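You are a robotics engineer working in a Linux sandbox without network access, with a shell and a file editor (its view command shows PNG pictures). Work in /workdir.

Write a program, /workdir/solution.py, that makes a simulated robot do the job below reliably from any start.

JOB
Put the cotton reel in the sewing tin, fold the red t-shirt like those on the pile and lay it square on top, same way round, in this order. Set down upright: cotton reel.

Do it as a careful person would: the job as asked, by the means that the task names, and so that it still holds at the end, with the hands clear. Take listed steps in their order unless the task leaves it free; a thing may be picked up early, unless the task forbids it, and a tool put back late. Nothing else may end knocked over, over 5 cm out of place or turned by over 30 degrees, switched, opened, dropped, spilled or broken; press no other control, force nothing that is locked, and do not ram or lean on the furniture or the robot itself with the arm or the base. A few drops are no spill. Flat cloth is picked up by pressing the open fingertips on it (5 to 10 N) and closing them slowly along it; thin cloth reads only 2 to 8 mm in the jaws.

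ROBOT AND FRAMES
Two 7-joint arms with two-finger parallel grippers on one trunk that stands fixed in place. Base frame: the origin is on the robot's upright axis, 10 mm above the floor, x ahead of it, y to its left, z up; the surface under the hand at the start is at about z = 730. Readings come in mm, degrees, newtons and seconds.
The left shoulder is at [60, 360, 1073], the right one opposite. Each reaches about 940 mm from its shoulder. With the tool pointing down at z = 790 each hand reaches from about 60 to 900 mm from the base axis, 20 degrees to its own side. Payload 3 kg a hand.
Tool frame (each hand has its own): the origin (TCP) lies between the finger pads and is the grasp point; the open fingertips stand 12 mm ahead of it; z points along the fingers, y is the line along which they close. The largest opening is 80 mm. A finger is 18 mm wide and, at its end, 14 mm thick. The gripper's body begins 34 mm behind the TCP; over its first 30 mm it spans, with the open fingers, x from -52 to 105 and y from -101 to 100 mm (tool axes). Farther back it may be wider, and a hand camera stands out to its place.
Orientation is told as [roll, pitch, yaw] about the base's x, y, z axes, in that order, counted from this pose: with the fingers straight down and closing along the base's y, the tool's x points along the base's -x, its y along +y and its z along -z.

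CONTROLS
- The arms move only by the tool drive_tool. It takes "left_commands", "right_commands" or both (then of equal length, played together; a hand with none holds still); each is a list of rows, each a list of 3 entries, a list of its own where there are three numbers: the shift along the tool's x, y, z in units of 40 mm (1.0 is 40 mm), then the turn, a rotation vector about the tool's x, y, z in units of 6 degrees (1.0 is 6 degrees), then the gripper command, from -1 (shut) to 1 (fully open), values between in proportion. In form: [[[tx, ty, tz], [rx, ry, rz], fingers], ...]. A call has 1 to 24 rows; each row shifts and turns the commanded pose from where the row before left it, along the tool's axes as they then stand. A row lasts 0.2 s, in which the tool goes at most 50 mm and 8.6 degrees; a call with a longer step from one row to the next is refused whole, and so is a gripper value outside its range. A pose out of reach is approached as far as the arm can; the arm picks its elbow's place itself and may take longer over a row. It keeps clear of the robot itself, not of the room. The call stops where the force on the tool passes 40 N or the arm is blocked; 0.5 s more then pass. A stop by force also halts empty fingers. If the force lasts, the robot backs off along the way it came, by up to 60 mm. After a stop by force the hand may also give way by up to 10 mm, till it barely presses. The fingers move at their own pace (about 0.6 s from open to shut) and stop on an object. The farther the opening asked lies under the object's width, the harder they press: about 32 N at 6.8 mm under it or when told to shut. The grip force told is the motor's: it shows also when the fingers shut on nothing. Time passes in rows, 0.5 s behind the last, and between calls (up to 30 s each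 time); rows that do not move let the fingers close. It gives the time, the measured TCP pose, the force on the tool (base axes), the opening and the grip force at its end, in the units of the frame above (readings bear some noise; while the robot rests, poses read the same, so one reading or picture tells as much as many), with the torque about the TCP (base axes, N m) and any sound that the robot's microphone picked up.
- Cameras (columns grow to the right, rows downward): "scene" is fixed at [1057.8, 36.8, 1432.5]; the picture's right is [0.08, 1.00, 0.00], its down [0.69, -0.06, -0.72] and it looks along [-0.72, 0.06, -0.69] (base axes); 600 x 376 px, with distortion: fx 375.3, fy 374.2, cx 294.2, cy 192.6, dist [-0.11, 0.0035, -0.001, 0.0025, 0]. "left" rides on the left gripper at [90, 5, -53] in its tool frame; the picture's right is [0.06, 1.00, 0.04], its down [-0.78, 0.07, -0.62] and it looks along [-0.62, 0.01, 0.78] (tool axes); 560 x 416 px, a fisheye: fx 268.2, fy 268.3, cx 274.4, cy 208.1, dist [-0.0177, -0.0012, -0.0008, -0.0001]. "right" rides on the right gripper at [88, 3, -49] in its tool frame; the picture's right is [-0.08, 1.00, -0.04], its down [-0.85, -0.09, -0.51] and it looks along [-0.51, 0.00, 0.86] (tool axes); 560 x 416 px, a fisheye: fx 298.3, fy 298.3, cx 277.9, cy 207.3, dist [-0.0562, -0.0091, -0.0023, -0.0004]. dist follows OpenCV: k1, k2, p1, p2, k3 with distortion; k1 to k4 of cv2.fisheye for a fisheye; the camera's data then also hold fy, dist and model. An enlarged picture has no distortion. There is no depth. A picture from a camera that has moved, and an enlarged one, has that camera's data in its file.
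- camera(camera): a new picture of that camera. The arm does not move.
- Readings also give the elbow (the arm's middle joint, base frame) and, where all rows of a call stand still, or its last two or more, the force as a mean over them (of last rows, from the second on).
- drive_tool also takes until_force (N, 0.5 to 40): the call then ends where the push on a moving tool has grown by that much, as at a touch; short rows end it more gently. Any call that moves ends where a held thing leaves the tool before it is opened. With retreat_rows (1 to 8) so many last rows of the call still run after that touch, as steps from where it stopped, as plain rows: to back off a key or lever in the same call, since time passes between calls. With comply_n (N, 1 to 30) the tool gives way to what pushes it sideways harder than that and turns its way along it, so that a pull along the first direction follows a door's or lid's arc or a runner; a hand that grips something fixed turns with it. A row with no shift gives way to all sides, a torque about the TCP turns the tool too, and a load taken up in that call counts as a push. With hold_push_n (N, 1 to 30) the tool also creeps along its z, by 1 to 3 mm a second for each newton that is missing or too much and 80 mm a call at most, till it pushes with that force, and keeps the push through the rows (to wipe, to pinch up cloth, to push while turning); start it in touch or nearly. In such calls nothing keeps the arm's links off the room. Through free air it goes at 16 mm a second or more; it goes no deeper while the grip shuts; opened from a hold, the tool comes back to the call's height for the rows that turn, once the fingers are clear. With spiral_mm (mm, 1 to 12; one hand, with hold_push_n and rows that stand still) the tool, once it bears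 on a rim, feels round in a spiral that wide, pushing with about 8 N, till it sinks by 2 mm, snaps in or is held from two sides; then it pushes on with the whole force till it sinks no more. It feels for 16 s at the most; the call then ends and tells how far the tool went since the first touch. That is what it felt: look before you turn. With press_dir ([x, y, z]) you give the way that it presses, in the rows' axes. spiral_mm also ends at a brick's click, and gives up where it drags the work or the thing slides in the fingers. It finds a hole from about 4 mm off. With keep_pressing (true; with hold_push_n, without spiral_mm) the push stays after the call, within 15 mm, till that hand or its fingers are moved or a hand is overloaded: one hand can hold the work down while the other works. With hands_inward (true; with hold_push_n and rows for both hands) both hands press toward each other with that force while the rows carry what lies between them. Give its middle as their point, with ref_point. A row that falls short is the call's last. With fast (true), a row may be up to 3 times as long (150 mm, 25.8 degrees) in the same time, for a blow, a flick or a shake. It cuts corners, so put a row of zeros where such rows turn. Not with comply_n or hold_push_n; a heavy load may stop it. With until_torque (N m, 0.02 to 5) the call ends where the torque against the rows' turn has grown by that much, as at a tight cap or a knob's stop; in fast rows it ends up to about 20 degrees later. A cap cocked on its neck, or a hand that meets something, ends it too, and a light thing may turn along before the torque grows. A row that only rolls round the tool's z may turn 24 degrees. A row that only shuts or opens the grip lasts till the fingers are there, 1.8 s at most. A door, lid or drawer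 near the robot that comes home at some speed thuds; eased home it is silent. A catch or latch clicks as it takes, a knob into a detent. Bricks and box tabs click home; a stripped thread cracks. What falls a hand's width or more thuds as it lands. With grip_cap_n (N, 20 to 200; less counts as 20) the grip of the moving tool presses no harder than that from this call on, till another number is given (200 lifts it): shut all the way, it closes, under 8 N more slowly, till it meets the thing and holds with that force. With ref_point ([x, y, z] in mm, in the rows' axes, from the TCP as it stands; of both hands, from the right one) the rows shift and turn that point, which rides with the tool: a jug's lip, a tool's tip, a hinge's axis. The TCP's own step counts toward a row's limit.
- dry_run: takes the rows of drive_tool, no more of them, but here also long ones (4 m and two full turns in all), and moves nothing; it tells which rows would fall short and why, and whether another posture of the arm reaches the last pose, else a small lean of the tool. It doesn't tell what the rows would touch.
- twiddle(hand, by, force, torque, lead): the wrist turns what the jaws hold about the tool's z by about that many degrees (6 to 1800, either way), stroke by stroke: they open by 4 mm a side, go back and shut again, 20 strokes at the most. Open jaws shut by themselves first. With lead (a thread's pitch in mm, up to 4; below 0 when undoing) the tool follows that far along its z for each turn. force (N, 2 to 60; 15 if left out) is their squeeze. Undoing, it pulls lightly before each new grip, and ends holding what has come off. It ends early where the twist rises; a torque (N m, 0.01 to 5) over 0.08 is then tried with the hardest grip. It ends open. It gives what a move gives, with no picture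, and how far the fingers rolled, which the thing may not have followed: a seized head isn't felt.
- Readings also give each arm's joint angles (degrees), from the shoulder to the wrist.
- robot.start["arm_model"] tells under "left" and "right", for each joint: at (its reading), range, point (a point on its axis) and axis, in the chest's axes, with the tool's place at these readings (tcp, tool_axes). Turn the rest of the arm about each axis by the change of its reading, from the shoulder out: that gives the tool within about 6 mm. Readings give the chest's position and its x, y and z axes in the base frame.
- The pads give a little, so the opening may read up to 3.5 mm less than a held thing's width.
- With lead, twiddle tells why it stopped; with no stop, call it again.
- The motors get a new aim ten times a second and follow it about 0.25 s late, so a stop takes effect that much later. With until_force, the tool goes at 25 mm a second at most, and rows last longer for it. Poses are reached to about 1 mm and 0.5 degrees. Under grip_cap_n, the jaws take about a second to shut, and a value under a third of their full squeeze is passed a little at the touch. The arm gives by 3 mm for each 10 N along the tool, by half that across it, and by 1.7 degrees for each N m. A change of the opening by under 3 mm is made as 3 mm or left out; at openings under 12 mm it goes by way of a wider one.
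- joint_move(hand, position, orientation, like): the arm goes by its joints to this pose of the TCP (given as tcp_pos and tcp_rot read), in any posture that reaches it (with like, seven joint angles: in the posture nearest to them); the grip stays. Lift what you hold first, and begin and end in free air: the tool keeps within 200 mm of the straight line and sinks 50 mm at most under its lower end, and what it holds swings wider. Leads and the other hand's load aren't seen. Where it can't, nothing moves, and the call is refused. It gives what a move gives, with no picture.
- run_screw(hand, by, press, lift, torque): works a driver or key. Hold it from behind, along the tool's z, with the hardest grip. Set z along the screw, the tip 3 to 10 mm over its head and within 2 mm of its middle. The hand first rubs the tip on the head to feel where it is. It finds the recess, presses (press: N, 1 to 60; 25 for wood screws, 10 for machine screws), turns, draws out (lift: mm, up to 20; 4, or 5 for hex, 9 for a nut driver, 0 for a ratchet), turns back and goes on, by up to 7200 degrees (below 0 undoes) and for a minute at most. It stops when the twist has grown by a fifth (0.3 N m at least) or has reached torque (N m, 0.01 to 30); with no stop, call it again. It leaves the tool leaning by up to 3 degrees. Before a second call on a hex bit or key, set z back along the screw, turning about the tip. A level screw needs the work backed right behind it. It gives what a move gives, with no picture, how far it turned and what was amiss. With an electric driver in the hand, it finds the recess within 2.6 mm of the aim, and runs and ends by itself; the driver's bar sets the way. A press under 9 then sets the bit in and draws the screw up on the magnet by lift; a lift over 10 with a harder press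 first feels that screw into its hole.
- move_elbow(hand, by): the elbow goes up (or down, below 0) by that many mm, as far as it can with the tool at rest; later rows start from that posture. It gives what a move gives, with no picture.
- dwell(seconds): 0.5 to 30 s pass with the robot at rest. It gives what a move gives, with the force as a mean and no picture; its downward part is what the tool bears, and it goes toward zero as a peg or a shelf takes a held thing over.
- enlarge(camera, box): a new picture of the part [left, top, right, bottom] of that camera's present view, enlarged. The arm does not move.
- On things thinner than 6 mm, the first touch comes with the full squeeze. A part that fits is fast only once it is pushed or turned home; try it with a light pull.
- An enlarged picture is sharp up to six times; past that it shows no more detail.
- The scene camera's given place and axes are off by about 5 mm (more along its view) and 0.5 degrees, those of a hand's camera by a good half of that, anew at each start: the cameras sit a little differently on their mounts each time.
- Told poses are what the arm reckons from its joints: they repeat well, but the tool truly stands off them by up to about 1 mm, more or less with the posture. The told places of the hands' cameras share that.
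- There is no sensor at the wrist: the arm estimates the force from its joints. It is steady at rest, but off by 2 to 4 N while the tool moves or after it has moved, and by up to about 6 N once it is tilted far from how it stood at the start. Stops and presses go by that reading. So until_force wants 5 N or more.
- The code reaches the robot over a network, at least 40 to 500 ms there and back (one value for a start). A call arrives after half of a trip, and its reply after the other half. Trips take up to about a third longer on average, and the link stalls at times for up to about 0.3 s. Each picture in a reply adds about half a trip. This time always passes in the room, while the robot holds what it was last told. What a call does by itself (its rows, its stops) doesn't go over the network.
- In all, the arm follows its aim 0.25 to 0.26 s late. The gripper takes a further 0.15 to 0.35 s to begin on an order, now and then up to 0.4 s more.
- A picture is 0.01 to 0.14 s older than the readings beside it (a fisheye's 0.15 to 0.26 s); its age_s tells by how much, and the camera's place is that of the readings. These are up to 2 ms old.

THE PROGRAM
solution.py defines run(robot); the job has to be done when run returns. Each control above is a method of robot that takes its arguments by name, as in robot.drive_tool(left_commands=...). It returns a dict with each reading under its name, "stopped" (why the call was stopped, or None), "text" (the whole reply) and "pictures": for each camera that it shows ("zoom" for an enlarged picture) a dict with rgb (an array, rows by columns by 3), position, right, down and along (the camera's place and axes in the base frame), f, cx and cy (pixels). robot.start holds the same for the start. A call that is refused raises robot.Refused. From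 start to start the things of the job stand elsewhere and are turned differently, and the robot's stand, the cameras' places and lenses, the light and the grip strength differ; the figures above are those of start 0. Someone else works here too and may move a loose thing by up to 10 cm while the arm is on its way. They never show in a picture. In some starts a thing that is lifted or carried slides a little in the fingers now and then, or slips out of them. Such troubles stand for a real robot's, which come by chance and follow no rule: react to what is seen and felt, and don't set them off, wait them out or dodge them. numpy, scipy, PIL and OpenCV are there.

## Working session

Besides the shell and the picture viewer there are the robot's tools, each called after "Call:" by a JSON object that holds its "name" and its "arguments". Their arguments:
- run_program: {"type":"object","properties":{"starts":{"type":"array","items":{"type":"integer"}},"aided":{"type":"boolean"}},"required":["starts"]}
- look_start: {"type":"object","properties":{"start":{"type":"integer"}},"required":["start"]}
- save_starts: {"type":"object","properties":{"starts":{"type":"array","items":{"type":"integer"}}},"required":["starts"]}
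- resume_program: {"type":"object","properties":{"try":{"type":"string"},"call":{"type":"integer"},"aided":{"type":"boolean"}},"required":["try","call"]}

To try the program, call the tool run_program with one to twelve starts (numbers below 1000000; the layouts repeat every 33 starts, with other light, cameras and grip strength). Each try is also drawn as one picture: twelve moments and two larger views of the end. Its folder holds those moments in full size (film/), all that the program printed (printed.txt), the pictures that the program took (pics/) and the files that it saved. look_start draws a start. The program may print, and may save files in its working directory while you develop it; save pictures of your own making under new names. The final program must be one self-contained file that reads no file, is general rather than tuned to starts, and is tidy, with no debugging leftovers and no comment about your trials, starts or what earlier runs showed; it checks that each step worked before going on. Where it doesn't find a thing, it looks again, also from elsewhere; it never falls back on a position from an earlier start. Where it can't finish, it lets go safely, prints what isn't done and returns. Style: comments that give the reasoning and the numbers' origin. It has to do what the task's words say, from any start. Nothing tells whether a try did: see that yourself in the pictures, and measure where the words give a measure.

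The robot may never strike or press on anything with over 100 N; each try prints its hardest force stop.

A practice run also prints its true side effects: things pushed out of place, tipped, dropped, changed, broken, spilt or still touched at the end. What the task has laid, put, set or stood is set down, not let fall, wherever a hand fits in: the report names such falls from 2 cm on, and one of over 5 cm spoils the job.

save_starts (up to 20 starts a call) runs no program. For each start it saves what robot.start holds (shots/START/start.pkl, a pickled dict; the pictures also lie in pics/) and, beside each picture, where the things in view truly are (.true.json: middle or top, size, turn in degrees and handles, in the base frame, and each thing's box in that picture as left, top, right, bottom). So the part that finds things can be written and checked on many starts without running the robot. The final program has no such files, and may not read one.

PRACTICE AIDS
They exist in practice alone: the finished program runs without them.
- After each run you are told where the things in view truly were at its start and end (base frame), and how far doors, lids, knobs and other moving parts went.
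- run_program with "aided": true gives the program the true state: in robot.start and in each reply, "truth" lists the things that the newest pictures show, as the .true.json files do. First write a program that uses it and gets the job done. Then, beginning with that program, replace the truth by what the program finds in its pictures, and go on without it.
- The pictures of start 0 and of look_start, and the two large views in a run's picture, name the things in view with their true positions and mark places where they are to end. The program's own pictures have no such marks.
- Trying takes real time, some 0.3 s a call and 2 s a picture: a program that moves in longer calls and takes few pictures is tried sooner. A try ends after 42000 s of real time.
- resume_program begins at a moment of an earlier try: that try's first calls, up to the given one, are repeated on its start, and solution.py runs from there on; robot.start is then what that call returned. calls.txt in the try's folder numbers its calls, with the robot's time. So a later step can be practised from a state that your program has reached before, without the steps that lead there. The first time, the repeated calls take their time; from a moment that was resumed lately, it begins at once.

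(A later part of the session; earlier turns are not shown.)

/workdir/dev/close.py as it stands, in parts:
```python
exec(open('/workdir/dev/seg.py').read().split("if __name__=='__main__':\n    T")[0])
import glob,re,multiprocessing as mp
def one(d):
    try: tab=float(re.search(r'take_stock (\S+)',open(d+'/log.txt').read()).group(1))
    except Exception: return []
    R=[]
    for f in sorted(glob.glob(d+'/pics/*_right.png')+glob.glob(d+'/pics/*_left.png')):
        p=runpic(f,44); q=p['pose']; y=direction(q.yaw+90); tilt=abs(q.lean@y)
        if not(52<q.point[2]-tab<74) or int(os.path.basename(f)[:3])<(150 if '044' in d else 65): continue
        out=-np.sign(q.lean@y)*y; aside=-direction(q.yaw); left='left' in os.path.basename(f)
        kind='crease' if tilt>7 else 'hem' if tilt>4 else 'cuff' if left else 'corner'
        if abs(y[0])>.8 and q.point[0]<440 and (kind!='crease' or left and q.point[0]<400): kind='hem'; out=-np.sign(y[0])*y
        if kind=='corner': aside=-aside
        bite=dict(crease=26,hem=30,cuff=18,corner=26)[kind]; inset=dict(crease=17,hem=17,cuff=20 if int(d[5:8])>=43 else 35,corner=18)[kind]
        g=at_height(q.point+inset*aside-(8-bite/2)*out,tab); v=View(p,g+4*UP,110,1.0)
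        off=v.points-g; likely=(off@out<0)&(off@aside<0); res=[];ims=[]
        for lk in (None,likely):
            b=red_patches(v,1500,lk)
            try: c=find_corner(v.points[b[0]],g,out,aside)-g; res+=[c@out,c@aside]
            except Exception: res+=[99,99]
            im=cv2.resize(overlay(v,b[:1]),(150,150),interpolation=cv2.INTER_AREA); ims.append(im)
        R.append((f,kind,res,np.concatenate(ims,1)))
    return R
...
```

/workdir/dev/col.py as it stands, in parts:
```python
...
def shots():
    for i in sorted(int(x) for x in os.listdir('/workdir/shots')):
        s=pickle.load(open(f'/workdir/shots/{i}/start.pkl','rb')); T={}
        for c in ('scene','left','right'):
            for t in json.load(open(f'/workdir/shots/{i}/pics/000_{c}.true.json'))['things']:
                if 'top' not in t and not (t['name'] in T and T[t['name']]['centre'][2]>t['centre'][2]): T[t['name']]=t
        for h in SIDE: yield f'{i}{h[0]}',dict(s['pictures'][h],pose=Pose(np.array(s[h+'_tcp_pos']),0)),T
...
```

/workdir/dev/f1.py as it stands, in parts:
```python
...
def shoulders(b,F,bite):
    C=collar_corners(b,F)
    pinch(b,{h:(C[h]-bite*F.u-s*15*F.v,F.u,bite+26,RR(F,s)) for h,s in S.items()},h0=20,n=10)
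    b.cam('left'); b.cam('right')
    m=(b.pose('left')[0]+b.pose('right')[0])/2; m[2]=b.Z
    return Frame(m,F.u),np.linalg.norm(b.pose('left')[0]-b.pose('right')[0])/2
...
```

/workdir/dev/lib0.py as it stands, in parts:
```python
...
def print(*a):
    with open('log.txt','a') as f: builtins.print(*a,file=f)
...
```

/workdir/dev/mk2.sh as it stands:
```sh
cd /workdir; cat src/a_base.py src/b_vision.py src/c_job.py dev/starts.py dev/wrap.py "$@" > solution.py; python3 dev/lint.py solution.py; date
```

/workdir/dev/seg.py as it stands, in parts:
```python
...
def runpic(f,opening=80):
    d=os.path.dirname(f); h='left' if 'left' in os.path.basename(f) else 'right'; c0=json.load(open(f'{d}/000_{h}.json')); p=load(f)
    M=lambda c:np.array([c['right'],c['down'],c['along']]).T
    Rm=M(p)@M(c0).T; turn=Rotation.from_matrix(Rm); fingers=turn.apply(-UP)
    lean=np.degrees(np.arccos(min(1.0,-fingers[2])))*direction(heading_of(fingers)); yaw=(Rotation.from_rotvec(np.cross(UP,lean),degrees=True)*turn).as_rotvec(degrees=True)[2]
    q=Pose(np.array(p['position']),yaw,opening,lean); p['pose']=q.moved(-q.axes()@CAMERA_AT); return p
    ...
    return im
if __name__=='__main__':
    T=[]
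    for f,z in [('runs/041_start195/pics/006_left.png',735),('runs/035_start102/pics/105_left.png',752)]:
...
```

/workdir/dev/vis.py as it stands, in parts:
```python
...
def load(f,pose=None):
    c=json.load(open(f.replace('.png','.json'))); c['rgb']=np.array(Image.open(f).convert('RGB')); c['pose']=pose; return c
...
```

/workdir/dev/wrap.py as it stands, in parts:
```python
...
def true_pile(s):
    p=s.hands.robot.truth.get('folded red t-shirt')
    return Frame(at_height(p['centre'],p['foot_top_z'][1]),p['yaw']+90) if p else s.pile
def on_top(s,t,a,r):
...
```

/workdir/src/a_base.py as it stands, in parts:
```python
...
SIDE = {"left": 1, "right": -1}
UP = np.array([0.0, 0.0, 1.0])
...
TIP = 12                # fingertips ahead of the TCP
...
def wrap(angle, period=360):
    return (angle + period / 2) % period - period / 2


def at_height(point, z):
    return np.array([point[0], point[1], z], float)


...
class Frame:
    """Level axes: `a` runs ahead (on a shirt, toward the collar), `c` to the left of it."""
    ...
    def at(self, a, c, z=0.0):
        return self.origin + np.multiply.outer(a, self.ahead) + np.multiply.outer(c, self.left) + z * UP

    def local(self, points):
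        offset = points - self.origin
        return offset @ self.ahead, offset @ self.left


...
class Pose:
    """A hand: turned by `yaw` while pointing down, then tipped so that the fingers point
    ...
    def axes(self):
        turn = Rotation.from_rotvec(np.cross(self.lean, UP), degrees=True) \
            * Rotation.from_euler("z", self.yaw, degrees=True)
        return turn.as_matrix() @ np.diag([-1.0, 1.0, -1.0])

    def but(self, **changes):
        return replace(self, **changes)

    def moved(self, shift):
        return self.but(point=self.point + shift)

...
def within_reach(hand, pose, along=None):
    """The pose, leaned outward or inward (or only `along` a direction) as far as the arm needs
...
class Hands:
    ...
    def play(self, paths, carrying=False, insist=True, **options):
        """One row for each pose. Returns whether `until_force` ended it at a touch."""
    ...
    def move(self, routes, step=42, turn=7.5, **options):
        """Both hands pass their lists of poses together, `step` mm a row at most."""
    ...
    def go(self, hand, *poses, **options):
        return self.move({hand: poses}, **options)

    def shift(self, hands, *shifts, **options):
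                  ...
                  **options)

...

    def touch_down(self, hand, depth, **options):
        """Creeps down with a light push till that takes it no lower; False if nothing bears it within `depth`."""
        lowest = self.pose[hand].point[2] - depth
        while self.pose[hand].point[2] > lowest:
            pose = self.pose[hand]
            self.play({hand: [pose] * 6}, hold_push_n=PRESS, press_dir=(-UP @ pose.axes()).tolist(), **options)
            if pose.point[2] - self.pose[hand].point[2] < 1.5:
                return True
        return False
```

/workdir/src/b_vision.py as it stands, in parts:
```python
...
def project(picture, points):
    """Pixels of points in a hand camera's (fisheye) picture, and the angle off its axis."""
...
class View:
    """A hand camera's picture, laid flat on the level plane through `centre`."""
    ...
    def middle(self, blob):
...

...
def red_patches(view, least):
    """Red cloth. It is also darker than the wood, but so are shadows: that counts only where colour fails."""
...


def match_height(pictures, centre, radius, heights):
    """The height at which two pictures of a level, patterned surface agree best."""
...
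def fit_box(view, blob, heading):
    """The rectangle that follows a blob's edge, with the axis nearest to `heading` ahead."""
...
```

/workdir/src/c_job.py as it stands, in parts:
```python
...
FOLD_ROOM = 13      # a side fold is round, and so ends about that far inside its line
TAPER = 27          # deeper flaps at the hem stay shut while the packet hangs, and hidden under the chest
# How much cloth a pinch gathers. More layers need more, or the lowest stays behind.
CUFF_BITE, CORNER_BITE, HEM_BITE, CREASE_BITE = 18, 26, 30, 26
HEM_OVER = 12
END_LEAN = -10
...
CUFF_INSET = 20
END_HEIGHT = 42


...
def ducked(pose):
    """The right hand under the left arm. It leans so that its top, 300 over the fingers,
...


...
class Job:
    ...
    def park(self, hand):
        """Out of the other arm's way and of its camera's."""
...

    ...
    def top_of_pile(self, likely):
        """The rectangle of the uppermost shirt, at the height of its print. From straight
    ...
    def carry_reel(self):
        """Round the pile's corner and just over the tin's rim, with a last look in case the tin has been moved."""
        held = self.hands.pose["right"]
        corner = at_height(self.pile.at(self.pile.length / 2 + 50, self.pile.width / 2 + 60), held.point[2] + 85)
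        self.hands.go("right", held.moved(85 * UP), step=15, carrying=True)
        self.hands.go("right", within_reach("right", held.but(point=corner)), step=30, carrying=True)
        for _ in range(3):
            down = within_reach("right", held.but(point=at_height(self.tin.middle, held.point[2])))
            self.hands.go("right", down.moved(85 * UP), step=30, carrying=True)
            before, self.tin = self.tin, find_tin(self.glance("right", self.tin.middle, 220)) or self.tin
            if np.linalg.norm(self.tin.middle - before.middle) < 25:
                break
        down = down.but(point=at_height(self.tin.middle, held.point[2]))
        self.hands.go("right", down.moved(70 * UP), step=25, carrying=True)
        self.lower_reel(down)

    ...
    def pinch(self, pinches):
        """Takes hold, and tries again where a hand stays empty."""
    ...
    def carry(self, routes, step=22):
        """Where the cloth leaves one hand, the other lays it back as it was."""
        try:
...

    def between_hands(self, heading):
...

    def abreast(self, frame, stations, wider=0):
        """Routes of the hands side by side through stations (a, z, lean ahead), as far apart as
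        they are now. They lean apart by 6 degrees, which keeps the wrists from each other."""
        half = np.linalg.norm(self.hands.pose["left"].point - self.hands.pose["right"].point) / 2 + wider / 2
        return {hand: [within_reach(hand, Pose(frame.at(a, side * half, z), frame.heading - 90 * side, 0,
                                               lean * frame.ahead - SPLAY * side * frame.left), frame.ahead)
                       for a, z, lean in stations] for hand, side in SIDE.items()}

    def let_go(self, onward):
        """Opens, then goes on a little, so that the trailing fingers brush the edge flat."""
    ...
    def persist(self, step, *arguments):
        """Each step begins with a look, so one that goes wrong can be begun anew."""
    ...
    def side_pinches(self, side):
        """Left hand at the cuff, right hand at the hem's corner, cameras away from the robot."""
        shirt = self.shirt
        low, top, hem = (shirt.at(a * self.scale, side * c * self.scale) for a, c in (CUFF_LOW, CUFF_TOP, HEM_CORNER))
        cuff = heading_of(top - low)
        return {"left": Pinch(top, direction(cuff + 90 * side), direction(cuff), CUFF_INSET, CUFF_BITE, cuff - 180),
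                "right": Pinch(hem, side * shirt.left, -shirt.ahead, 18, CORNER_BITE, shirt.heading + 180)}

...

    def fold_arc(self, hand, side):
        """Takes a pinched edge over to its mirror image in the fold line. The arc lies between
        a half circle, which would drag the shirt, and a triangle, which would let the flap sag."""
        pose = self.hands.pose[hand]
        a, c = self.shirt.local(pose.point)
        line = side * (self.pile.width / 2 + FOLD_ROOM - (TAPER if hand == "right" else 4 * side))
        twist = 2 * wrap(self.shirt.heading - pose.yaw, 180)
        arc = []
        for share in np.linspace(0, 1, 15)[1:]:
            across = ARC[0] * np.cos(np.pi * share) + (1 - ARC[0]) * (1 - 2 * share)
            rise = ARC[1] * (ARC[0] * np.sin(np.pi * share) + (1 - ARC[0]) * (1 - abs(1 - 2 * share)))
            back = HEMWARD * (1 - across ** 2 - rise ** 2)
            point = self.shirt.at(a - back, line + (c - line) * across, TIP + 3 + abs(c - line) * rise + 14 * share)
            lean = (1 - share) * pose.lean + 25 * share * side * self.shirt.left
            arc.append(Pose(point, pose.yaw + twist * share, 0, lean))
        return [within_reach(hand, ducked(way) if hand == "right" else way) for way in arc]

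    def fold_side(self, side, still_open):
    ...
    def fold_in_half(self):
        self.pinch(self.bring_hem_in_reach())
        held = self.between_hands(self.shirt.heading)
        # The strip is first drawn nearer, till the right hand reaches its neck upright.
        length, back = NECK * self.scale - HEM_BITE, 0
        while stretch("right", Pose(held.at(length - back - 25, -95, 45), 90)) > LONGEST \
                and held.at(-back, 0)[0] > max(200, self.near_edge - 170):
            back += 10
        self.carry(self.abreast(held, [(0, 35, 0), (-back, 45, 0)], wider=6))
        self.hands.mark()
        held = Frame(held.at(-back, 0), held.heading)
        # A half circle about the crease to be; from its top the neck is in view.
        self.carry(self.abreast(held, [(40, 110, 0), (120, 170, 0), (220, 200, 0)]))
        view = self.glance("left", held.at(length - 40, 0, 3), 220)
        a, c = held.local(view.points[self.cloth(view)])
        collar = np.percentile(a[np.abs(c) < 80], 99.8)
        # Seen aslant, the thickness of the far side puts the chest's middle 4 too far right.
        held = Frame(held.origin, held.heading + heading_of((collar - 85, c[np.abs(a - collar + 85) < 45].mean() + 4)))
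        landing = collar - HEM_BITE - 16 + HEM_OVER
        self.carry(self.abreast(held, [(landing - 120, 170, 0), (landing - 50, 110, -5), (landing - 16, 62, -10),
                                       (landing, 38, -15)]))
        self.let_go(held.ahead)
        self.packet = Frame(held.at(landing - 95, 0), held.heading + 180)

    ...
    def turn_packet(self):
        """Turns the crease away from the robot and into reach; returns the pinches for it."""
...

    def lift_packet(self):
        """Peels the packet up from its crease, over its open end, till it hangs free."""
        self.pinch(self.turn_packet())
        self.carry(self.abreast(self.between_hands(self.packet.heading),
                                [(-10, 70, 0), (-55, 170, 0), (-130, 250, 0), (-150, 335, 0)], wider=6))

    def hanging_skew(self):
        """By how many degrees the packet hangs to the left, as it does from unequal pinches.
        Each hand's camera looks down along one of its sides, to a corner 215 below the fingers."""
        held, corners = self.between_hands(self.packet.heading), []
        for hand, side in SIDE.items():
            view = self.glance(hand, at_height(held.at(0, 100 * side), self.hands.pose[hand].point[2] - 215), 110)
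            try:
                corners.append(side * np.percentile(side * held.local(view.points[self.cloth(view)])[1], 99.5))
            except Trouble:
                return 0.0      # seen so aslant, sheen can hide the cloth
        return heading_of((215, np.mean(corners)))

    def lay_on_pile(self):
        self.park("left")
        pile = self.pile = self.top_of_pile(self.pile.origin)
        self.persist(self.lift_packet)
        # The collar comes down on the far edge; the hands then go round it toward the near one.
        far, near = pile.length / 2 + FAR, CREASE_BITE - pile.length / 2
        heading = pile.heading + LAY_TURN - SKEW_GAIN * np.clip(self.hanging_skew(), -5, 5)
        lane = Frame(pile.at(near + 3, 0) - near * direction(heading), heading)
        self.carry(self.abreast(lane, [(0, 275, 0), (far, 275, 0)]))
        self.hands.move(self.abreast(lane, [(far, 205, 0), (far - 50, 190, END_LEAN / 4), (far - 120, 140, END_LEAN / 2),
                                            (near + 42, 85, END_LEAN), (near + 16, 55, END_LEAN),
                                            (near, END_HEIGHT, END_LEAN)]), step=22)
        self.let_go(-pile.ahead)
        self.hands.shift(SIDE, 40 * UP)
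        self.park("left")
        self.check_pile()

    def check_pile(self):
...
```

View /tmp/a.png

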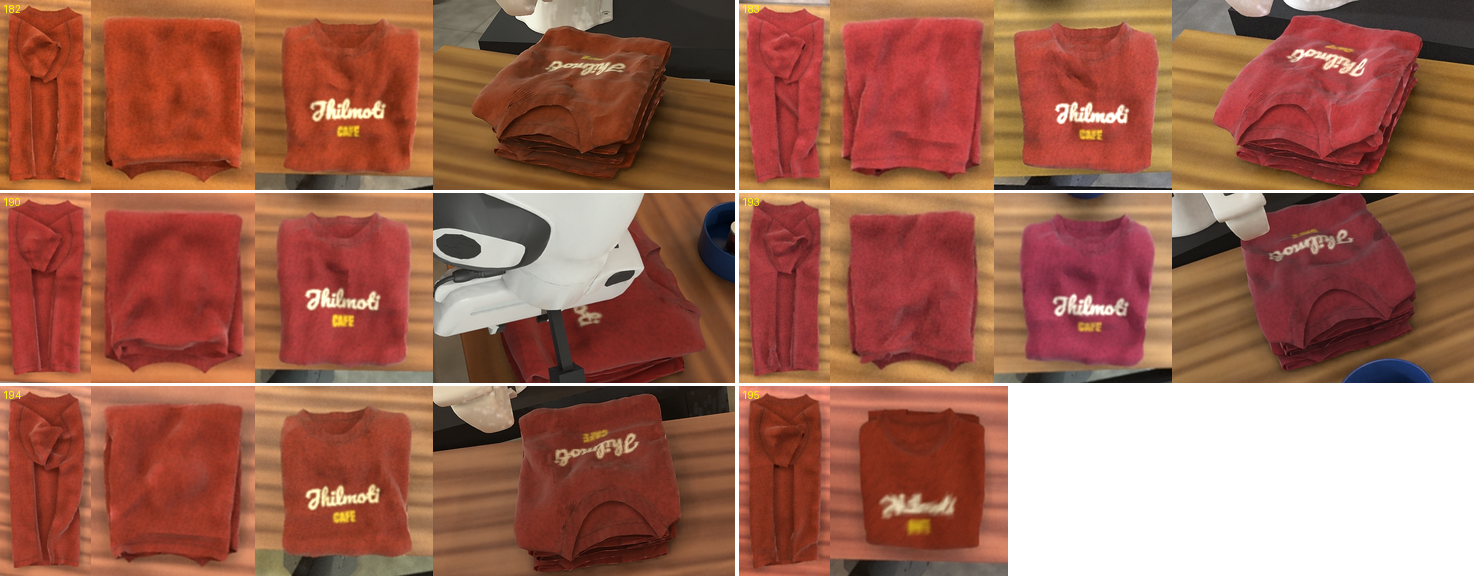

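```bash
cd /workdir; grep -H "TROUBLE" runs/03[1-9]*/log.txt runs/04[0-4]*/log.txt | grep -v reel | sed -E 's/runs\/([0-9]+)_start([0-9]+)\/log.txt: +TROUBLE/\1\/\2/; s/; the comm[^[]*//; s/\(the readi[^[]*//; s/the arm was stopped in//' | cut -c1-170 | awk '{k=$0; sub(/^[^ ]+ /,"",k); c[k]=c[k]" "$1} END{for(k in c) print k, "::", c[k]}' | sort | cut -c1-230; grep -c MISS runs/04[124]*/log.txt | grep -v ':0'
```

```text
 row 10 (left hand): the force on the tool passed its limit at 40 N ['fold_in_half', 'pinch', 'close_on'] ::  031/90
 row 13 (left hand): the force on the tool passed its limit at 45 N ['fold_in_half', 'pinch', 'close_on'] ::  044/195
 row 13 (left hand): the force on the tool passed its limit at 47 N ['fold_in_half', 'pinch', 'close_on'] ::  044/195
 row 13 (left hand): the force on the tool passed its limit at 48 N ['fold_in_half', 'pinch', 'close_on'] ::  044/195
 row 21 (left hand): the force on the tool passed its limit at 40 N ['<module>', 'take_stock', 'feel'] ::  031/72
 row 3 (left hand): the arm was blocked (arm near the other arm)['fold_in_half', 'pinch', 'close_on'] ::  035/155
 row 5 (left hand): the arm was blocked (arm near the other arm)['fold_in_half', 'pinch', 'close_on'] ::  044/102
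 row 6 (left hand): the force on the tool passed its limit at 40 N ['fold_in_half', 'pinch', 'close_on'] ::  032/119 035/155
 row 8 (left hand): the force on the tool passed its limit at 44 N ['fold_in_half', 'pinch', 'close_on'] ::  035/137
 row 9 (left hand): the force on the tool passed its limit at 46 N ['fold_in_half', 'pinch', 'close_on'] ::  035/144
a pose was out of reach ['fold_in_half', 'pinch', 'travel'] ::  041/168 041/168 041/168 041/193 041/193
a pose was out of reach ['fold_side', 'pinch', 'travel'] ::  031/69 031/69 031/69 031/73 031/76 031/76 031/76 031/77 031/77 031/77 031/83 031/83 031/83 031/85 031/85 031/85 031/92 031/92 031/92
a pose was out of reach ['lift_packet', 'pinch', 'travel'] ::  035/141
a pose was out of reach ['slide_shirt', 'slide', 'travel'] ::  031/73 031/73 031/73
no spread t-shirt was found ['<module>', 'take_stock', 'find_shirt'] ::  041/195
the folded t-shirt could not be turned ['lay_on_pile', 'lift_packet', 'turn_packet'] ::  035/134
the t-shirt has lost its shape ['spread_side', 'bring_side_in_reach', 'see_shirt'] ::  035/102 035/102 035/102
the t-shirt is not to be seen ['fold_side', 'pinch', 'cloth'] ::  042/195 042/195 042/195
the t-shirt is not to be seen ['lay_on_pile', 'hanging_skew', 'cloth'] ::  042/102
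the t-shirt lies 26 mm off an edge of the pile ['<module>', 'lay_on_pile', 'check_pile'] ::  032/112 035/144
the t-shirt lies 32 mm off an edge of the pile ['lay_on_pile', 'cp', 'check_pile'] ::  041/182
runs/044_start195/log.txt:1
```

```bash
cd /workdir; cat > /tmp/e.py <<'EOF'
import sys; sys.path.insert(0,'/workdir/dev'); from ed import *
s=open('src/c_job.py').read()
if 'HEM_OVER = 12' in s:
    i=s.index('HEM_OVER = 12'); j=s.index('END_HEIGHT = 42\n')+len('END_HEIGHT = 42\n')
    open('src/c_job.py','w').write(s[:i]+s[j:])
    sub('src/c_job.py','''hidden under the chest
''','''hidden under the chest
SPLAY = 14          # hands side by side lean apart, as their wrists need more room than the shirt is wide
''','CUFF_INSET, CUFF_BITE','20, CUFF_BITE',
'''        """Routes of the hands side by side through stations (a, z, lean ahead), as far apart as
        they are now. They lean apart by 6 degrees, which keeps the wrists from each other."""''',
'''        """Routes of the hands side by side through stations (a, z, lean ahead), as far apart as
        they are now, or `wider` to tauten the edge between them."""''',
'''        landing = collar - HEM_BITE - 16 + HEM_OVER
''','''        landing = collar - HEM_BITE - 4     # the hem ends just short of the collar's tips
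''',
'''        self.hands.go("right", held.moved(85 * UP), step=15, carrying=True)
        self.hands.go("right", within_reach("right", held.but(point=corner)), step=30, carrying=True)
''','''        self.hands.go("right", held.moved(30 * UP), step=10, carrying=True)
        self.hands.go("right", within_reach("right", held.but(point=corner)), step=20, carrying=True)
''')
    fn('src/c_job.py','fold_arc','''    def fold_arc(self, hand, side):
        """Takes a pinched edge over to its mirror image in the fold line. The arc lies midway between a half
        circle, which would drag the shirt, and a triangle, which would let the flap sag, with 15 % of slack."""
        pose = self.hands.pose[hand]
        a, c = self.shirt.local(pose.point)
        # The second sleeve has to climb over the first; 4 to the right keeps the collar in the middle.
        line = side * (self.pile.width / 2 + FOLD_ROOM) - (side * TAPER if hand == "right" else 4)
        twist = 2 * wrap(self.shirt.heading - pose.yaw, 180)
        arc = []
        for share in np.linspace(0, 1, 15)[1:]:
            across = (np.cos(np.pi * share) + 1 - 2 * share) / 2
            rise = 0.85 * (np.sin(np.pi * share) + 1 - abs(1 - 2 * share)) / 2
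            point = self.shirt.at(a, line + (c - line) * across, TIP + 3 + abs(c - line) * rise + 14 * share)
            lean = (1 - share) * pose.lean + 25 * share * side * self.shirt.left
            arc.append(Pose(point, pose.yaw + twist * share, 0, lean))
        return [within_reach(hand, ducked(way) if hand == "right" else way) for way in arc]
''')
    fn('src/c_job.py','lift_packet','''    def lift_packet(self):
        """Peels the packet up from its crease, over its open end, till it hangs free. Then takes it
        over the pile's far edge; returns the lane along which it is to be laid down."""
        self.pinch(self.turn_packet())
        self.carry(self.abreast(self.between_hands(self.packet.heading),
                                [(-10, 70, 0), (-55, 170, 0), (-130, 250, 0), (-150, 335, 0)], wider=6))
        # The lane ends a bite inside the pile's near edge. It is turned against the packet's skew,
        # and by a calibrated 2.3 degrees more, by which the cloth settles clockwise of it.
        lane = Frame(self.pile.at(CREASE_BITE + 3 - self.pile.length / 2, 0),
                     self.pile.heading + 2.3 - np.clip(self.hanging_skew(), -5, 5))
        self.carry(self.abreast(lane, [(self.run_up() - 125, 275, 0), (self.run_up(), 275, 0)]))
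        return lane

    def run_up(self):
        """How far up the lane the collar touches down: its tips stand 12 beyond the shoulders."""
        return self.pile.length + 12 - CREASE_BITE
''')
    fn('src/c_job.py','lay_on_pile','''    def lay_on_pile(self):
        """The collar comes down on the far edge. The hands then swing round it to the near one,
        at a little less than the packet's length, so that it is neither dragged nor buckled."""
        self.park("left")
        self.pile = self.top_of_pile(self.pile.origin)
        lane, far = self.persist(self.lift_packet), self.run_up()
        self.hands.move(self.abreast(lane, [(far, 205, 0), (far - 50, 190, -2.5), (far - 120, 140, -5),
                                            (42, 85, -10), (16, 55, -10), (0, 42, -10)]), step=22)
        self.let_go(-self.pile.ahead)
        self.hands.shift(SIDE, 40 * UP)
        self.park("left")
        self.check_pile()
''')
    fn('src/a_base.py','touch_down','''    def touch_down(self, hand, depth, **options):
        """Creeps down till a push takes it no lower; False if nothing bears it within `depth`.
        The push is light, yet well over the 6 N by which the force reading may be off."""
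        lowest = self.pose[hand].point[2] - depth
        while self.pose[hand].point[2] > lowest:
            pose = self.pose[hand]
            self.play({hand: [pose] * 8}, hold_push_n=9, press_dir=(-UP @ pose.axes()).tolist(), **options)
            if pose.point[2] - self.pose[hand].point[2] < 1.5:
                return True
        return False
''')
EOF
python3 /tmp/e.py; cat src/a_base.py src/b_vision.py src/c_job.py > solution.py; python3 dev/lint.py solution.py; grep -nE "END_LEAN|END_HEIGHT|HEMWARD|ARC\[|SKEW_GAIN|LAY_TURN|\bFAR\b|HEM_OVER|CUFF_INSET" solution.py; python3 -c "import solution"; wc -l solution.py; grep -n -B3 -A1 '^# -----' solution.py | head -30
```

```text
1288 solution.py
39-    """What a hand held has left it."""
40-
41-
42:# ---------------------------------------------------------------- geometry
43-
--
167-    return pose.moved(-pose.axes() @ CAMERA_AT)
168-
169-
170:# ---------------------------------------------------------------- motion
171-
--
295-        return False
296-
297-
298:# ---------------------------------------------------------------- vision
299-
--
564-    return np.max(np.min(ring, axis=0) - sample(spots))
565-
566-
567:# ---------------------------------------------------------------- the job
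568-
```

```bash
cd /workdir; sed -i 's/# The second sleeve has to climb over the first; 4 to the right keeps the collar in the middle./# At the cuffs both lines are set a calibrated 4 to the right, which centres the collar./' src/c_job.py; cat src/a_base.py src/b_vision.py src/c_job.py > solution.py; python3 dev/lint.py solution.py; cp solution.py /workdir/dev/cand1.py
```

```text
(no output)
```

Call:
{"name": "run_program", "arguments": {"starts": [200,201,202,203,204,205,206,207,208,209,210,228]}}

```text
start 200: the program ran to its end; ended at 506 s after 266 calls; force stops 0; side effects: none; picture: runs/047_start200/film.png
truly, at the start (base frame, mm): cotton reel middle [467.0, -39.0, 757.0], turned 13.0 degrees; sewing tin top [766.0, -201.0, 738.0], turned 34.0 degrees; red t-shirt middle [571.0, 245.0, 737.0], its own corners (two of the hem, then the upper outer ends) [[368.0, 1.0, 736.0], [272.0, 352.0, 737.0], [621.0, 543.0, 737.0], [766.0, 14.0, 737.0]], the middle of its top edge [787.0, 304.0, 736.0], 100% lying open; folded red t-shirt middle [491.0, -264.0, 786.0], turned -76.0 degrees; folded red t-shirt middle [491.0, -259.0, 765.0], turned -74.0 degrees; folded red t-shirt middle [500.0, -265.0, 745.0], turned -77.0 degrees; sewing tin middle [766.0, -201.0, 757.0], turned 34.0 degrees
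truly, at the end (base frame, mm): cotton reel middle [767.0, -206.0, 760.0], turned 124.0 degrees; red t-shirt middle [483.0, -266.0, 809.0], its own corners (two of the hem, then the upper outer ends) [[564.0, -172.0, 800.0], [587.0, -280.0, 804.0], [524.0, -218.0, 803.0], [545.0, -302.0, 814.0]], the middle of its top edge [604.0, -229.0, 797.0], 28% lying open; folded red t-shirt middle [491.0, -264.0, 786.0], turned -76.0 degrees; folded red t-shirt middle [491.0, -259.0, 765.0], turned -74.0 degrees; folded red t-shirt middle [500.0, -265.0, 745.0], turned -77.0 degrees; sewing tin middle [767.0, -202.0, 757.0], turned 34.0 degrees
Done: the reel stands in the tin and the folded t-shirt lies on the pile.

start 201: the program ran to its end; ended at 469 s after 253 calls; force stops 0; side effects: none; picture: runs/047_start201/film.png
truly, at the start (base frame, mm): cotton reel middle [422.0, 16.0, 772.0], turned 18.0 degrees; sewing tin top [813.0, -153.0, 754.0], turned 2.0 degrees; red t-shirt middle [687.0, 285.0, 752.0], its own corners (two of the hem, then the upper outer ends) [[399.0, 152.0, 751.0], [465.0, 511.0, 752.0], [862.0, 532.0, 752.0], [763.0, -8.0, 752.0]], the middle of its top edge [908.0, 244.0, 751.0], 100% lying open; folded red t-shirt middle [425.0, -160.0, 802.0], turned -105.0 degrees; folded red t-shirt middle [422.0, -160.0, 781.0], turned -104.0 degrees; folded red t-shirt middle [426.0, -169.0, 760.0], turned -107.0 degrees; sewing tin middle [813.0, -153.0, 774.0], turned 2.0 degrees
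truly, at the end (base frame, mm): cotton reel middle [811.0, -153.0, 776.0], turned 18.0 degrees; sewing tin top [813.0, -153.0, 754.0], turned 2.0 degrees; red t-shirt middle [409.0, -156.0, 825.0], its own corners (two of the hem, then the upper outer ends) [[511.0, -140.0, 818.0], [485.0, -227.0, 824.0], [469.0, -144.0, 827.0], [458.0, -194.0, 829.0]], the middle of its top edge [534.0, -195.0, 814.0], 31% lying open; folded red t-shirt middle [425.0, -160.0, 802.0], turned -105.0 degrees; folded red t-shirt middle [426.0, -169.0, 760.0], turned -107.0 degrees; folded red t-shirt middle [422.0, -160.0, 781.0], turned -104.0 degrees; sewing tin middle [813.0, -153.0, 774.0], turned 2.0 degrees
Done: the reel stands in the tin and the folded t-shirt lies on the pile.

start 202: the program ran to its end; ended at 566 s after 268 calls; force stops 0; side effects: none; picture: runs/047_start202/film.png
truly, at the start (base frame, mm): cotton reel middle [476.0, -16.0, 762.0], turned 24.0 degrees; sewing tin top [721.0, -152.0, 742.0], turned -3.0 degrees; red t-shirt middle [545.0, 240.0, 741.0], its own corners (two of the hem, then the upper outer ends) [[331.0, 8.0, 739.0], [254.0, 362.0, 739.0], [613.0, 534.0, 740.0], [667.0, 42.0, 740.0]], the middle of its top edge [763.0, 284.0, 739.0], 100% lying open; folded red t-shirt middle [463.0, -232.0, 789.0], turned -78.0 degrees; folded red t-shirt middle [464.0, -228.0, 769.0], turned -77.0 degrees; folded red t-shirt middle [471.0, -235.0, 748.0], turned -80.0 degrees; sewing tin middle [721.0, -152.0, 762.0], turned -3.0 degrees
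truly, at the end (base frame, mm): cotton reel middle [722.0, -158.0, 766.0], turned 24.0 degrees; sewing tin top [721.0, -152.0, 742.0], turned -3.0 degrees; red t-shirt middle [456.0, -233.0, 811.0], its own corners (two of the hem, then the upper outer ends) [[539.0, -168.0, 807.0], [561.0, -255.0, 806.0], [505.0, -203.0, 805.0], [513.0, -247.0, 813.0]], the middle of its top edge [579.0, -206.0, 800.0], 29% lying open; folded red t-shirt middle [463.0, -232.0, 789.0], turned -78.0 degrees; folded red t-shirt middle [464.0, -228.0, 769.0], turned -77.0 degrees; folded red t-shirt middle [471.0, -235.0, 748.0], turned -80.0 degrees; sewing tin middle [721.0, -152.0, 762.0], turned -3.0 degrees
Done: the reel stands in the tin and the folded t-shirt lies on the pile.

start 203: the program ran to its end; ended at 465 s after 256 calls; force stops 0; side effects: none; picture: runs/047_start203/film.png
truly, at the start (base frame, mm): cotton reel middle [482.0, -18.0, 754.0], turned 27.0 degrees; sewing tin top [814.0, -182.0, 735.0], turned 24.0 degrees; red t-shirt middle [658.0, 271.0, 734.0], its own corners (two of the hem, then the upper outer ends) [[425.0, 56.0, 733.0], [376.0, 417.0, 734.0], [747.0, 560.0, 734.0], [821.0, 17.0, 734.0]], the middle of its top edge [880.0, 302.0, 733.0], 100% lying open; folded red t-shirt middle [529.0, -209.0, 783.0], turned -89.0 degrees; folded red t-shirt middle [527.0, -212.0, 762.0], turned -88.0 degrees; folded red t-shirt middle [533.0, -219.0, 742.0], turned -91.0 degrees; sewing tin middle [814.0, -182.0, 757.0], turned 24.0 degrees
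truly, at the end (base frame, mm): cotton reel middle [813.0, -183.0, 758.0], turned 26.0 degrees; sewing tin top [814.0, -182.0, 735.0], turned 24.0 degrees; red t-shirt middle [519.0, -212.0, 805.0], its own corners (two of the hem, then the upper outer ends) [[618.0, -183.0, 803.0], [625.0, -257.0, 799.0], [569.0, -186.0, 804.0], [586.0, -184.0, 812.0]], the middle of its top edge [645.0, -216.0, 795.0], 30% lying open; folded red t-shirt middle [529.0, -209.0, 783.0], turned -89.0 degrees; folded red t-shirt middle [527.0, -212.0, 762.0], turned -88.0 degrees; folded red t-shirt middle [533.0, -219.0, 742.0], turned -91.0 degrees; sewing tin middle [814.0, -182.0, 757.0], turned 24.0 degrees
Done: the reel stands in the tin and the folded t-shirt lies on the pile.

start 204: the program ran to its end; ended at 490 s after 258 calls; force stops 0; side effects: none; picture: runs/047_start204/film.png
truly, at the start (base frame, mm): cotton reel middle [370.0, 37.0, 755.0], turned 116.0 degrees; sewing tin top [780.0, -132.0, 735.0], turned -8.0 degrees; red t-shirt middle [615.0, 328.0, 733.0], its own corners (two of the hem, then the upper outer ends) [[366.0, 131.0, 733.0], [346.0, 496.0, 734.0], [727.0, 609.0, 734.0], [757.0, 61.0, 734.0]], the middle of its top edge [839.0, 340.0, 733.0], 100% lying open; folded red t-shirt middle [425.0, -155.0, 783.0], turned -90.0 degrees; folded red t-shirt middle [423.0, -154.0, 762.0], turned -88.0 degrees; folded red t-shirt middle [428.0, -162.0, 741.0], turned -91.0 degrees; sewing tin middle [780.0, -132.0, 755.0], turned -8.0 degrees
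truly, at the end (base frame, mm): cotton reel middle [781.0, -141.0, 758.0], turned 116.0 degrees; sewing tin top [780.0, -132.0, 735.0], turned -8.0 degrees; red t-shirt middle [416.0, -151.0, 804.0], its own corners (two of the hem, then the upper outer ends) [[536.0, -125.0, 798.0], [527.0, -189.0, 798.0], [465.0, -121.0, 805.0], [472.0, -177.0, 808.0]], the middle of its top edge [533.0, -144.0, 800.0], 28% lying open; folded red t-shirt middle [424.0, -155.0, 783.0], turned -90.0 degrees; folded red t-shirt middle [428.0, -162.0, 741.0], turned -91.0 degrees; folded red t-shirt middle [423.0, -154.0, 762.0], turned -88.0 degrees; sewing tin middle [780.0, -132.0, 755.0], turned -8.0 degrees
Done: the reel stands in the tin and the folded t-shirt lies on the pile.

start 205: the program ran to its end; ended at 477 s after 244 calls; force stops 0; side effects: none; picture: runs/047_start205/film.png
truly, at the start (base frame, mm): cotton reel middle [479.0, -124.0, 767.0], turned -3.0 degrees; sewing tin top [659.0, -310.0, 748.0], turned -9.0 degrees; red t-shirt middle [683.0, 193.0, 746.0], its own corners (two of the hem, then the upper outer ends) [[409.0, 34.0, 746.0], [441.0, 397.0, 747.0], [834.0, 455.0, 747.0], [786.0, -91.0, 747.0]], the middle of its top edge [907.0, 174.0, 746.0], 100% lying open; folded red t-shirt middle [411.0, -299.0, 796.0], turned -99.0 degrees; sewing tin middle [659.0, -310.0, 771.0], turned -9.0 degrees; folded red t-shirt middle [413.0, -297.0, 775.0], turned -98.0 degrees; folded red t-shirt middle [416.0, -305.0, 754.0], turned -101.0 degrees
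truly, at the end (base frame, mm): cotton reel middle [660.0, -317.0, 771.0], turned -2.0 degrees; sewing tin top [660.0, -311.0, 748.0], turned -8.0 degrees; red t-shirt middle [408.0, -299.0, 818.0], its own corners (two of the hem, then the upper outer ends) [[515.0, -242.0, 814.0], [501.0, -345.0, 813.0], [467.0, -287.0, 819.0], [458.0, -329.0, 830.0]], the middle of its top edge [526.0, -334.0, 807.0], 30% lying open; sewing tin middle [660.0, -311.0, 771.0], turned -8.0 degrees; folded red t-shirt middle [411.0, -299.0, 796.0], turned -99.0 degrees; folded red t-shirt middle [413.0, -297.0, 775.0], turned -98.0 degrees; folded red t-shirt middle [416.0, -305.0, 754.0], turned -101.0 degrees
Done: the reel stands in the tin and the folded t-shirt lies on the pile.

start 206: the program ran to its end; ended at 444 s after 238 calls; force stops 0; side effects: none; picture: runs/047_start206/film.png
truly, at the start (base frame, mm): cotton reel middle [448.0, -93.0, 762.0], turned 12.0 degrees; sewing tin top [796.0, -247.0, 743.0], turned 5.0 degrees; red t-shirt middle [593.0, 208.0, 741.0], its own corners (two of the hem, then the upper outer ends) [[333.0, 27.0, 741.0], [334.0, 391.0, 742.0], [721.0, 482.0, 742.0], [719.0, -67.0, 742.0]], the middle of its top edge [817.0, 208.0, 741.0], 100% lying open; folded red t-shirt middle [452.0, -284.0, 791.0], turned -89.0 degrees; folded red t-shirt middle [453.0, -280.0, 770.0], turned -88.0 degrees; folded red t-shirt middle [459.0, -288.0, 749.0], turned -91.0 degrees; sewing tin middle [796.0, -247.0, 766.0], turned 5.0 degrees
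truly, at the end (base frame, mm): cotton reel middle [797.0, -248.0, 766.0], turned 12.0 degrees; red t-shirt middle [450.0, -281.0, 812.0], its own corners (two of the hem, then the upper outer ends) [[548.0, -225.0, 806.0], [564.0, -320.0, 806.0], [518.0, -259.0, 810.0], [496.0, -306.0, 815.0]], the middle of its top edge [575.0, -279.0, 797.0], 29% lying open; folded red t-shirt middle [452.0, -284.0, 791.0], turned -89.0 degrees; folded red t-shirt middle [453.0, -280.0, 770.0], turned -88.0 degrees; folded red t-shirt middle [459.0, -288.0, 749.0], turned -91.0 degrees; sewing tin middle [796.0, -247.0, 766.0], turned 5.0 degrees
Done: the reel stands in the tin and the folded t-shirt lies on the pile.

start 207: the program ran to its end; ended at 487 s after 242 calls; force stops 0; side effects: none; picture: runs/047_start207/film.png
truly, at the start (base frame, mm): cotton reel middle [550.0, -40.0, 757.0], turned 41.0 degrees; sewing tin top [795.0, -135.0, 735.0], turned 2.0 degrees; red t-shirt middle [584.0, 280.0, 734.0], its own corners (two of the hem, then the upper outer ends) [[373.0, 42.0, 733.0], [289.0, 397.0, 734.0], [643.0, 577.0, 734.0], [771.0, 43.0, 734.0]], the middle of its top edge [801.0, 332.0, 733.0], 100% lying open; folded red t-shirt middle [528.0, -228.0, 783.0], turned -76.0 degrees; folded red t-shirt middle [529.0, -226.0, 763.0], turned -75.0 degrees; folded red t-shirt middle [534.0, -232.0, 742.0], turned -78.0 degrees; sewing tin middle [795.0, -135.0, 755.0], turned 2.0 degrees
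truly, at the end (base frame, mm): cotton reel middle [797.0, -141.0, 761.0], turned 41.0 degrees; sewing tin top [795.0, -135.0, 735.0], turned 2.0 degrees; red t-shirt middle [515.0, -226.0, 807.0], its own corners (two of the hem, then the upper outer ends) [[610.0, -166.0, 801.0], [624.0, -243.0, 803.0], [557.0, -182.0, 804.0], [569.0, -233.0, 822.0]], the middle of its top edge [631.0, -184.0, 795.0], 27% lying open; folded red t-shirt middle [528.0, -228.0, 783.0], turned -76.0 degrees; folded red t-shirt middle [529.0, -226.0, 763.0], turned -75.0 degrees; folded red t-shirt middle [534.0, -232.0, 742.0], turned -78.0 degrees; sewing tin middle [795.0, -135.0, 755.0], turned 2.0 degrees
Done: the reel stands in the tin and the folded t-shirt lies on the pile.

start 208: the program ran to its end; ended at 520 s after 241 calls; force stops 0; side effects: none; picture: runs/047_start208/film.png
truly, at the start (base frame, mm): cotton reel middle [349.0, 74.0, 761.0], turned 79.0 degrees; sewing tin top [689.0, -197.0, 739.0], turned 4.0 degrees; red t-shirt middle [711.0, 185.0, 738.0], its own corners (two of the hem, then the upper outer ends) [[422.0, 53.0, 737.0], [489.0, 412.0, 738.0], [885.0, 432.0, 738.0], [786.0, -108.0, 738.0]], the middle of its top edge [931.0, 145.0, 737.0], 100% lying open; folded red t-shirt middle [425.0, -250.0, 787.0], turned -101.0 degrees; folded red t-shirt middle [427.0, -247.0, 766.0], turned -100.0 degrees; folded red t-shirt middle [430.0, -256.0, 746.0], turned -102.0 degrees; sewing tin middle [689.0, -197.0, 760.0], turned 4.0 degrees
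truly, at the end (base frame, mm): cotton reel middle [691.0, -200.0, 765.0], turned 79.0 degrees; sewing tin top [689.0, -197.0, 739.0], turned 4.0 degrees; red t-shirt middle [413.0, -244.0, 810.0], its own corners (two of the hem, then the upper outer ends) [[514.0, -229.0, 804.0], [512.0, -292.0, 803.0], [474.0, -223.0, 820.0], [440.0, -292.0, 813.0]], the middle of its top edge [537.0, -258.0, 799.0], 28% lying open; folded red t-shirt middle [425.0, -250.0, 787.0], turned -101.0 degrees; folded red t-shirt middle [427.0, -247.0, 766.0], turned -100.0 degrees; folded red t-shirt middle [430.0, -256.0, 746.0], turned -102.0 degrees; sewing tin middle [689.0, -197.0, 760.0], turned 4.0 degrees
Done: the reel stands in the tin and the folded t-shirt lies on the pile.

start 209: the program ran to its end; ended at 496 s after 251 calls; force stops 0; side effects: none; picture: runs/047_start209/film.png
truly, at the start (base frame, mm): cotton reel middle [490.0, -30.0, 770.0], turned 4.0 degrees; sewing tin top [733.0, -248.0, 750.0], turned -58.0 degrees; red t-shirt middle [641.0, 174.0, 749.0], its own corners (two of the hem, then the upper outer ends) [[362.0, 22.0, 748.0], [405.0, 383.0, 748.0], [801.0, 428.0, 748.0], [696.0, -1.0, 779.0]], the middle of its top edge [862.0, 143.0, 748.0], 100% lying open; folded red t-shirt middle [401.0, -245.0, 798.0], turned -97.0 degrees; folded red t-shirt middle [402.0, -241.0, 777.0], turned -96.0 degrees; folded red t-shirt middle [408.0, -249.0, 756.0], turned -98.0 degrees; sewing tin middle [733.0, -248.0, 770.0], turned -58.0 degrees
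truly, at the end (base frame, mm): cotton reel middle [733.0, -250.0, 774.0], turned 4.0 degrees; sewing tin top [733.0, -248.0, 750.0], turned -58.0 degrees; red t-shirt middle [389.0, -243.0, 820.0], its own corners (two of the hem, then the upper outer ends) [[496.0, -206.0, 819.0], [469.0, -325.0, 827.0], [449.0, -223.0, 815.0], [423.0, -276.0, 822.0]], the middle of its top edge [511.0, -257.0, 810.0], 30% lying open; sewing tin middle [733.0, -248.0, 770.0], turned -58.0 degrees; folded red t-shirt middle [401.0, -245.0, 798.0], turned -97.0 degrees; folded red t-shirt middle [402.0, -241.0, 777.0], turned -96.0 degrees; folded red t-shirt middle [408.0, -249.0, 756.0], turned -98.0 degrees
Done: the reel stands in the tin and the folded t-shirt lies on the pile.

start 210: the program ran to its end; ended at 599 s after 335 calls; force stops 1, the hardest at 48 N; side effects: none; picture: runs/047_start210/film.png
truly, at the start (base frame, mm): cotton reel middle [262.0, -103.0, 757.0], turned -30.0 degrees; sewing tin top [695.0, -387.0, 736.0], turned -37.0 degrees; red t-shirt middle [624.0, 63.0, 735.0], its own corners (two of the hem, then the upper outer ends) [[375.0, -134.0, 734.0], [355.0, 230.0, 735.0], [735.0, 344.0, 735.0], [767.0, -203.0, 735.0]], the middle of its top edge [848.0, 76.0, 734.0], 100% lying open; folded red t-shirt middle [371.0, -388.0, 784.0], turned -101.0 degrees; folded red t-shirt middle [368.0, -389.0, 764.0], turned -100.0 degrees; folded red t-shirt middle [373.0, -398.0, 743.0], turned -102.0 degrees; sewing tin middle [695.0, -387.0, 757.0], turned -37.0 degrees
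truly, at the end (base frame, mm): cotton reel middle [695.0, -390.0, 761.0], turned -30.0 degrees; sewing tin top [695.0, -387.0, 736.0], turned -37.0 degrees; red t-shirt middle [360.0, -385.0, 807.0], its own corners (two of the hem, then the upper outer ends) [[458.0, -341.0, 807.0], [459.0, -453.0, 801.0], [429.0, -377.0, 812.0], [402.0, -415.0, 807.0]], the middle of its top edge [479.0, -407.0, 796.0], 28% lying open; sewing tin middle [695.0, -387.0, 757.0], turned -37.0 degrees; folded red t-shirt middle [371.0, -388.0, 784.0], turned -101.0 degrees; folded red t-shirt middle [368.0, -389.0, 764.0], turned -100.0 degrees; folded red t-shirt middle [373.0, -398.0, 743.0], turned -102.0 degrees
Done: the reel stands in the tin and the folded t-shirt lies on the pile.

start 228: the program ran to its end; ended at 477 s after 246 calls; force stops 0; side effects: none; picture: runs/047_start228/film.png
truly, at the start (base frame, mm): cotton reel middle [338.0, -13.0, 753.0], turned -4.0 degrees; sewing tin top [675.0, -182.0, 734.0], turned 41.0 degrees; red t-shirt middle [600.0, 243.0, 733.0], its own corners (two of the hem, then the upper outer ends) [[334.0, 69.0, 732.0], [347.0, 434.0, 733.0], [736.0, 513.0, 733.0], [718.0, -36.0, 733.0]], the middle of its top edge [824.0, 235.0, 732.0], 100% lying open; sewing tin middle [675.0, -182.0, 755.0], turned 41.0 degrees; folded red t-shirt middle [392.0, -238.0, 782.0], turned -95.0 degrees; folded red t-shirt middle [394.0, -236.0, 761.0], turned -93.0 degrees; folded red t-shirt middle [397.0, -244.0, 741.0], turned -96.0 degrees
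truly, at the end (base frame, mm): cotton reel middle [678.0, -189.0, 757.0], turned -6.0 degrees; sewing tin top [675.0, -182.0, 734.0], turned 41.0 degrees; red t-shirt middle [392.0, -232.0, 805.0], its own corners (two of the hem, then the upper outer ends) [[503.0, -183.0, 802.0], [474.0, -289.0, 805.0], [454.0, -214.0, 801.0], [439.0, -264.0, 820.0]], the middle of its top edge [509.0, -249.0, 793.0], 29% lying open; folded red t-shirt middle [392.0, -238.0, 782.0], turned -95.0 degrees; sewing tin middle [675.0, -182.0, 755.0], turned 41.0 degrees; folded red t-shirt middle [394.0, -236.0, 761.0], turned -93.0 degrees; folded red t-shirt middle [397.0, -244.0, 741.0], turned -96.0 degrees
Done: the reel stands in the tin and the folded t-shirt lies on the pile.
```

```bash
cd /workdir; cat > dev/fin.py <<'EOF'
# python3 dev/fin.py NNN : end pictures against the true pile (green: top shirt 244x215, yellow: +15), with the tin beside
exec(open('/workdir/dev/seg.py').read().split("if __name__=='__main__':\n    T")[0])
import glob,sys
def truth(n):
    i=next(i for i in range(1000,1059) if i%33==n%33 and os.path.exists(f'shots/{i}')); T={}
    for c in ('scene','left','right'):
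        for t in json.load(open(f'shots/{i}/pics/000_{c}.true.json'))['things']:
            if 'top' not in t and not (t['name'] in T and T[t['name']]['centre'][2]>t['centre'][2]): T[t['name']]=t
    return T
tiles=[]; print('start  size   far near left right (beyond the top shirt) turn  rise')
for d in sorted(glob.glob(f'runs/{sys.argv[1]}_*'),key=lambda d:int(d.split('start')[1])):
    n=int(d.split('start')[1]); T=truth(n); q=T['folded red t-shirt']; F=Frame(at_height(q['centre'],q['foot_top_z'][1]),q['yaw']+90)
    P=[runpic(f) for f in sorted(glob.glob(d+'/pics/*_right.png'))[-3:]]
    z=match_height(P[1:],F.at(-15,0),80,F.origin[2]+np.arange(-10.,60)); v=View(P[2],F.at(0,0,10),200,1.0); b=red_patches(v,20000)
    if b:
        a,c=F.local(v.points[b[0]]); e=[np.percentile(x,99.8) for x in(a,-a,c,-c)]; B=fit_box(v,b[0],F.heading)
        print('%4d %4.0fx%.0f %4.0f %4.0f %4.0f %4.0f %6.1f %4.0f'%(n,e[0]+e[1],e[2]+e[3],e[0]-122,e[1]-122,e[2]-107.5,e[3]-107.5,B.heading-F.heading,z-F.origin[2]))
    def flat(p,F,L,W):
        a,c=np.meshgrid(np.arange(L/2,-L/2,-1.),np.arange(W/2,-W/2,-1.),indexing='ij'); u,w,_=project(p,F.at(a,c)); return cv2.remap(np.asarray(p['rgb']),u.astype('f'),w.astype('f'),cv2.INTER_CUBIC)
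    im=flat(P[2],Frame(F.at(0,0,10),F.heading),310,280); g=200/np.percentile(im[...,0],90); im=np.clip(im*g,0,255).astype('uint8')
    cv2.rectangle(im,(33,33),(247,277),(0,255,0)); cv2.rectangle(im,(18,18),(262,292),(255,255,0)); cv2.putText(im,str(n),(2,13),0,.45,(255,255,255))
    t=T['sewing tin']; G=Frame(at_height(t['centre'],t['foot_top_z'][1]),0)
    side=np.concatenate([cv2.resize(flat(p,G,150,150),(100,100),interpolation=cv2.INTER_AREA) for p in P]+[np.zeros((10,100,3),'uint8')])
    tiles.append(np.concatenate([im,side],1))
tiles+=[tiles[0]*0]*(-len(tiles)%4); Image.fromarray(np.concatenate([np.concatenate(tiles[i:i+4],1) for i in range(0,len(tiles),4)])).save('/tmp/a.png')
EOF
python3 dev/fin.py 047
```

```text
start  size   far near left right (beyond the top shirt) turn  rise
 200  248x221   -5    9    2    5   -0.0   22
 201  257x229   -6   19    6    8   -0.8   27
 202  243x225   -6    5    8    2    1.0   20
 203  250x233   -7   13    2   15   -2.1   23
 204  236x213   -9    1    8  -10   -1.3   16
 205  240x227   -1   -3    7    5   -0.6   16
 206  246x230    3   -1   10    5    2.1   19
 207  247x211   -7   10    1   -5    1.9   24
 208  240x214   -7    3    6   -8    0.7   18
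 209  249x238   -7   12   13   10    0.6   22
 210  246x224   -7    9    8    2    1.6   25
 228  237x228   -0   -7   17   -4   -2.0   13
```

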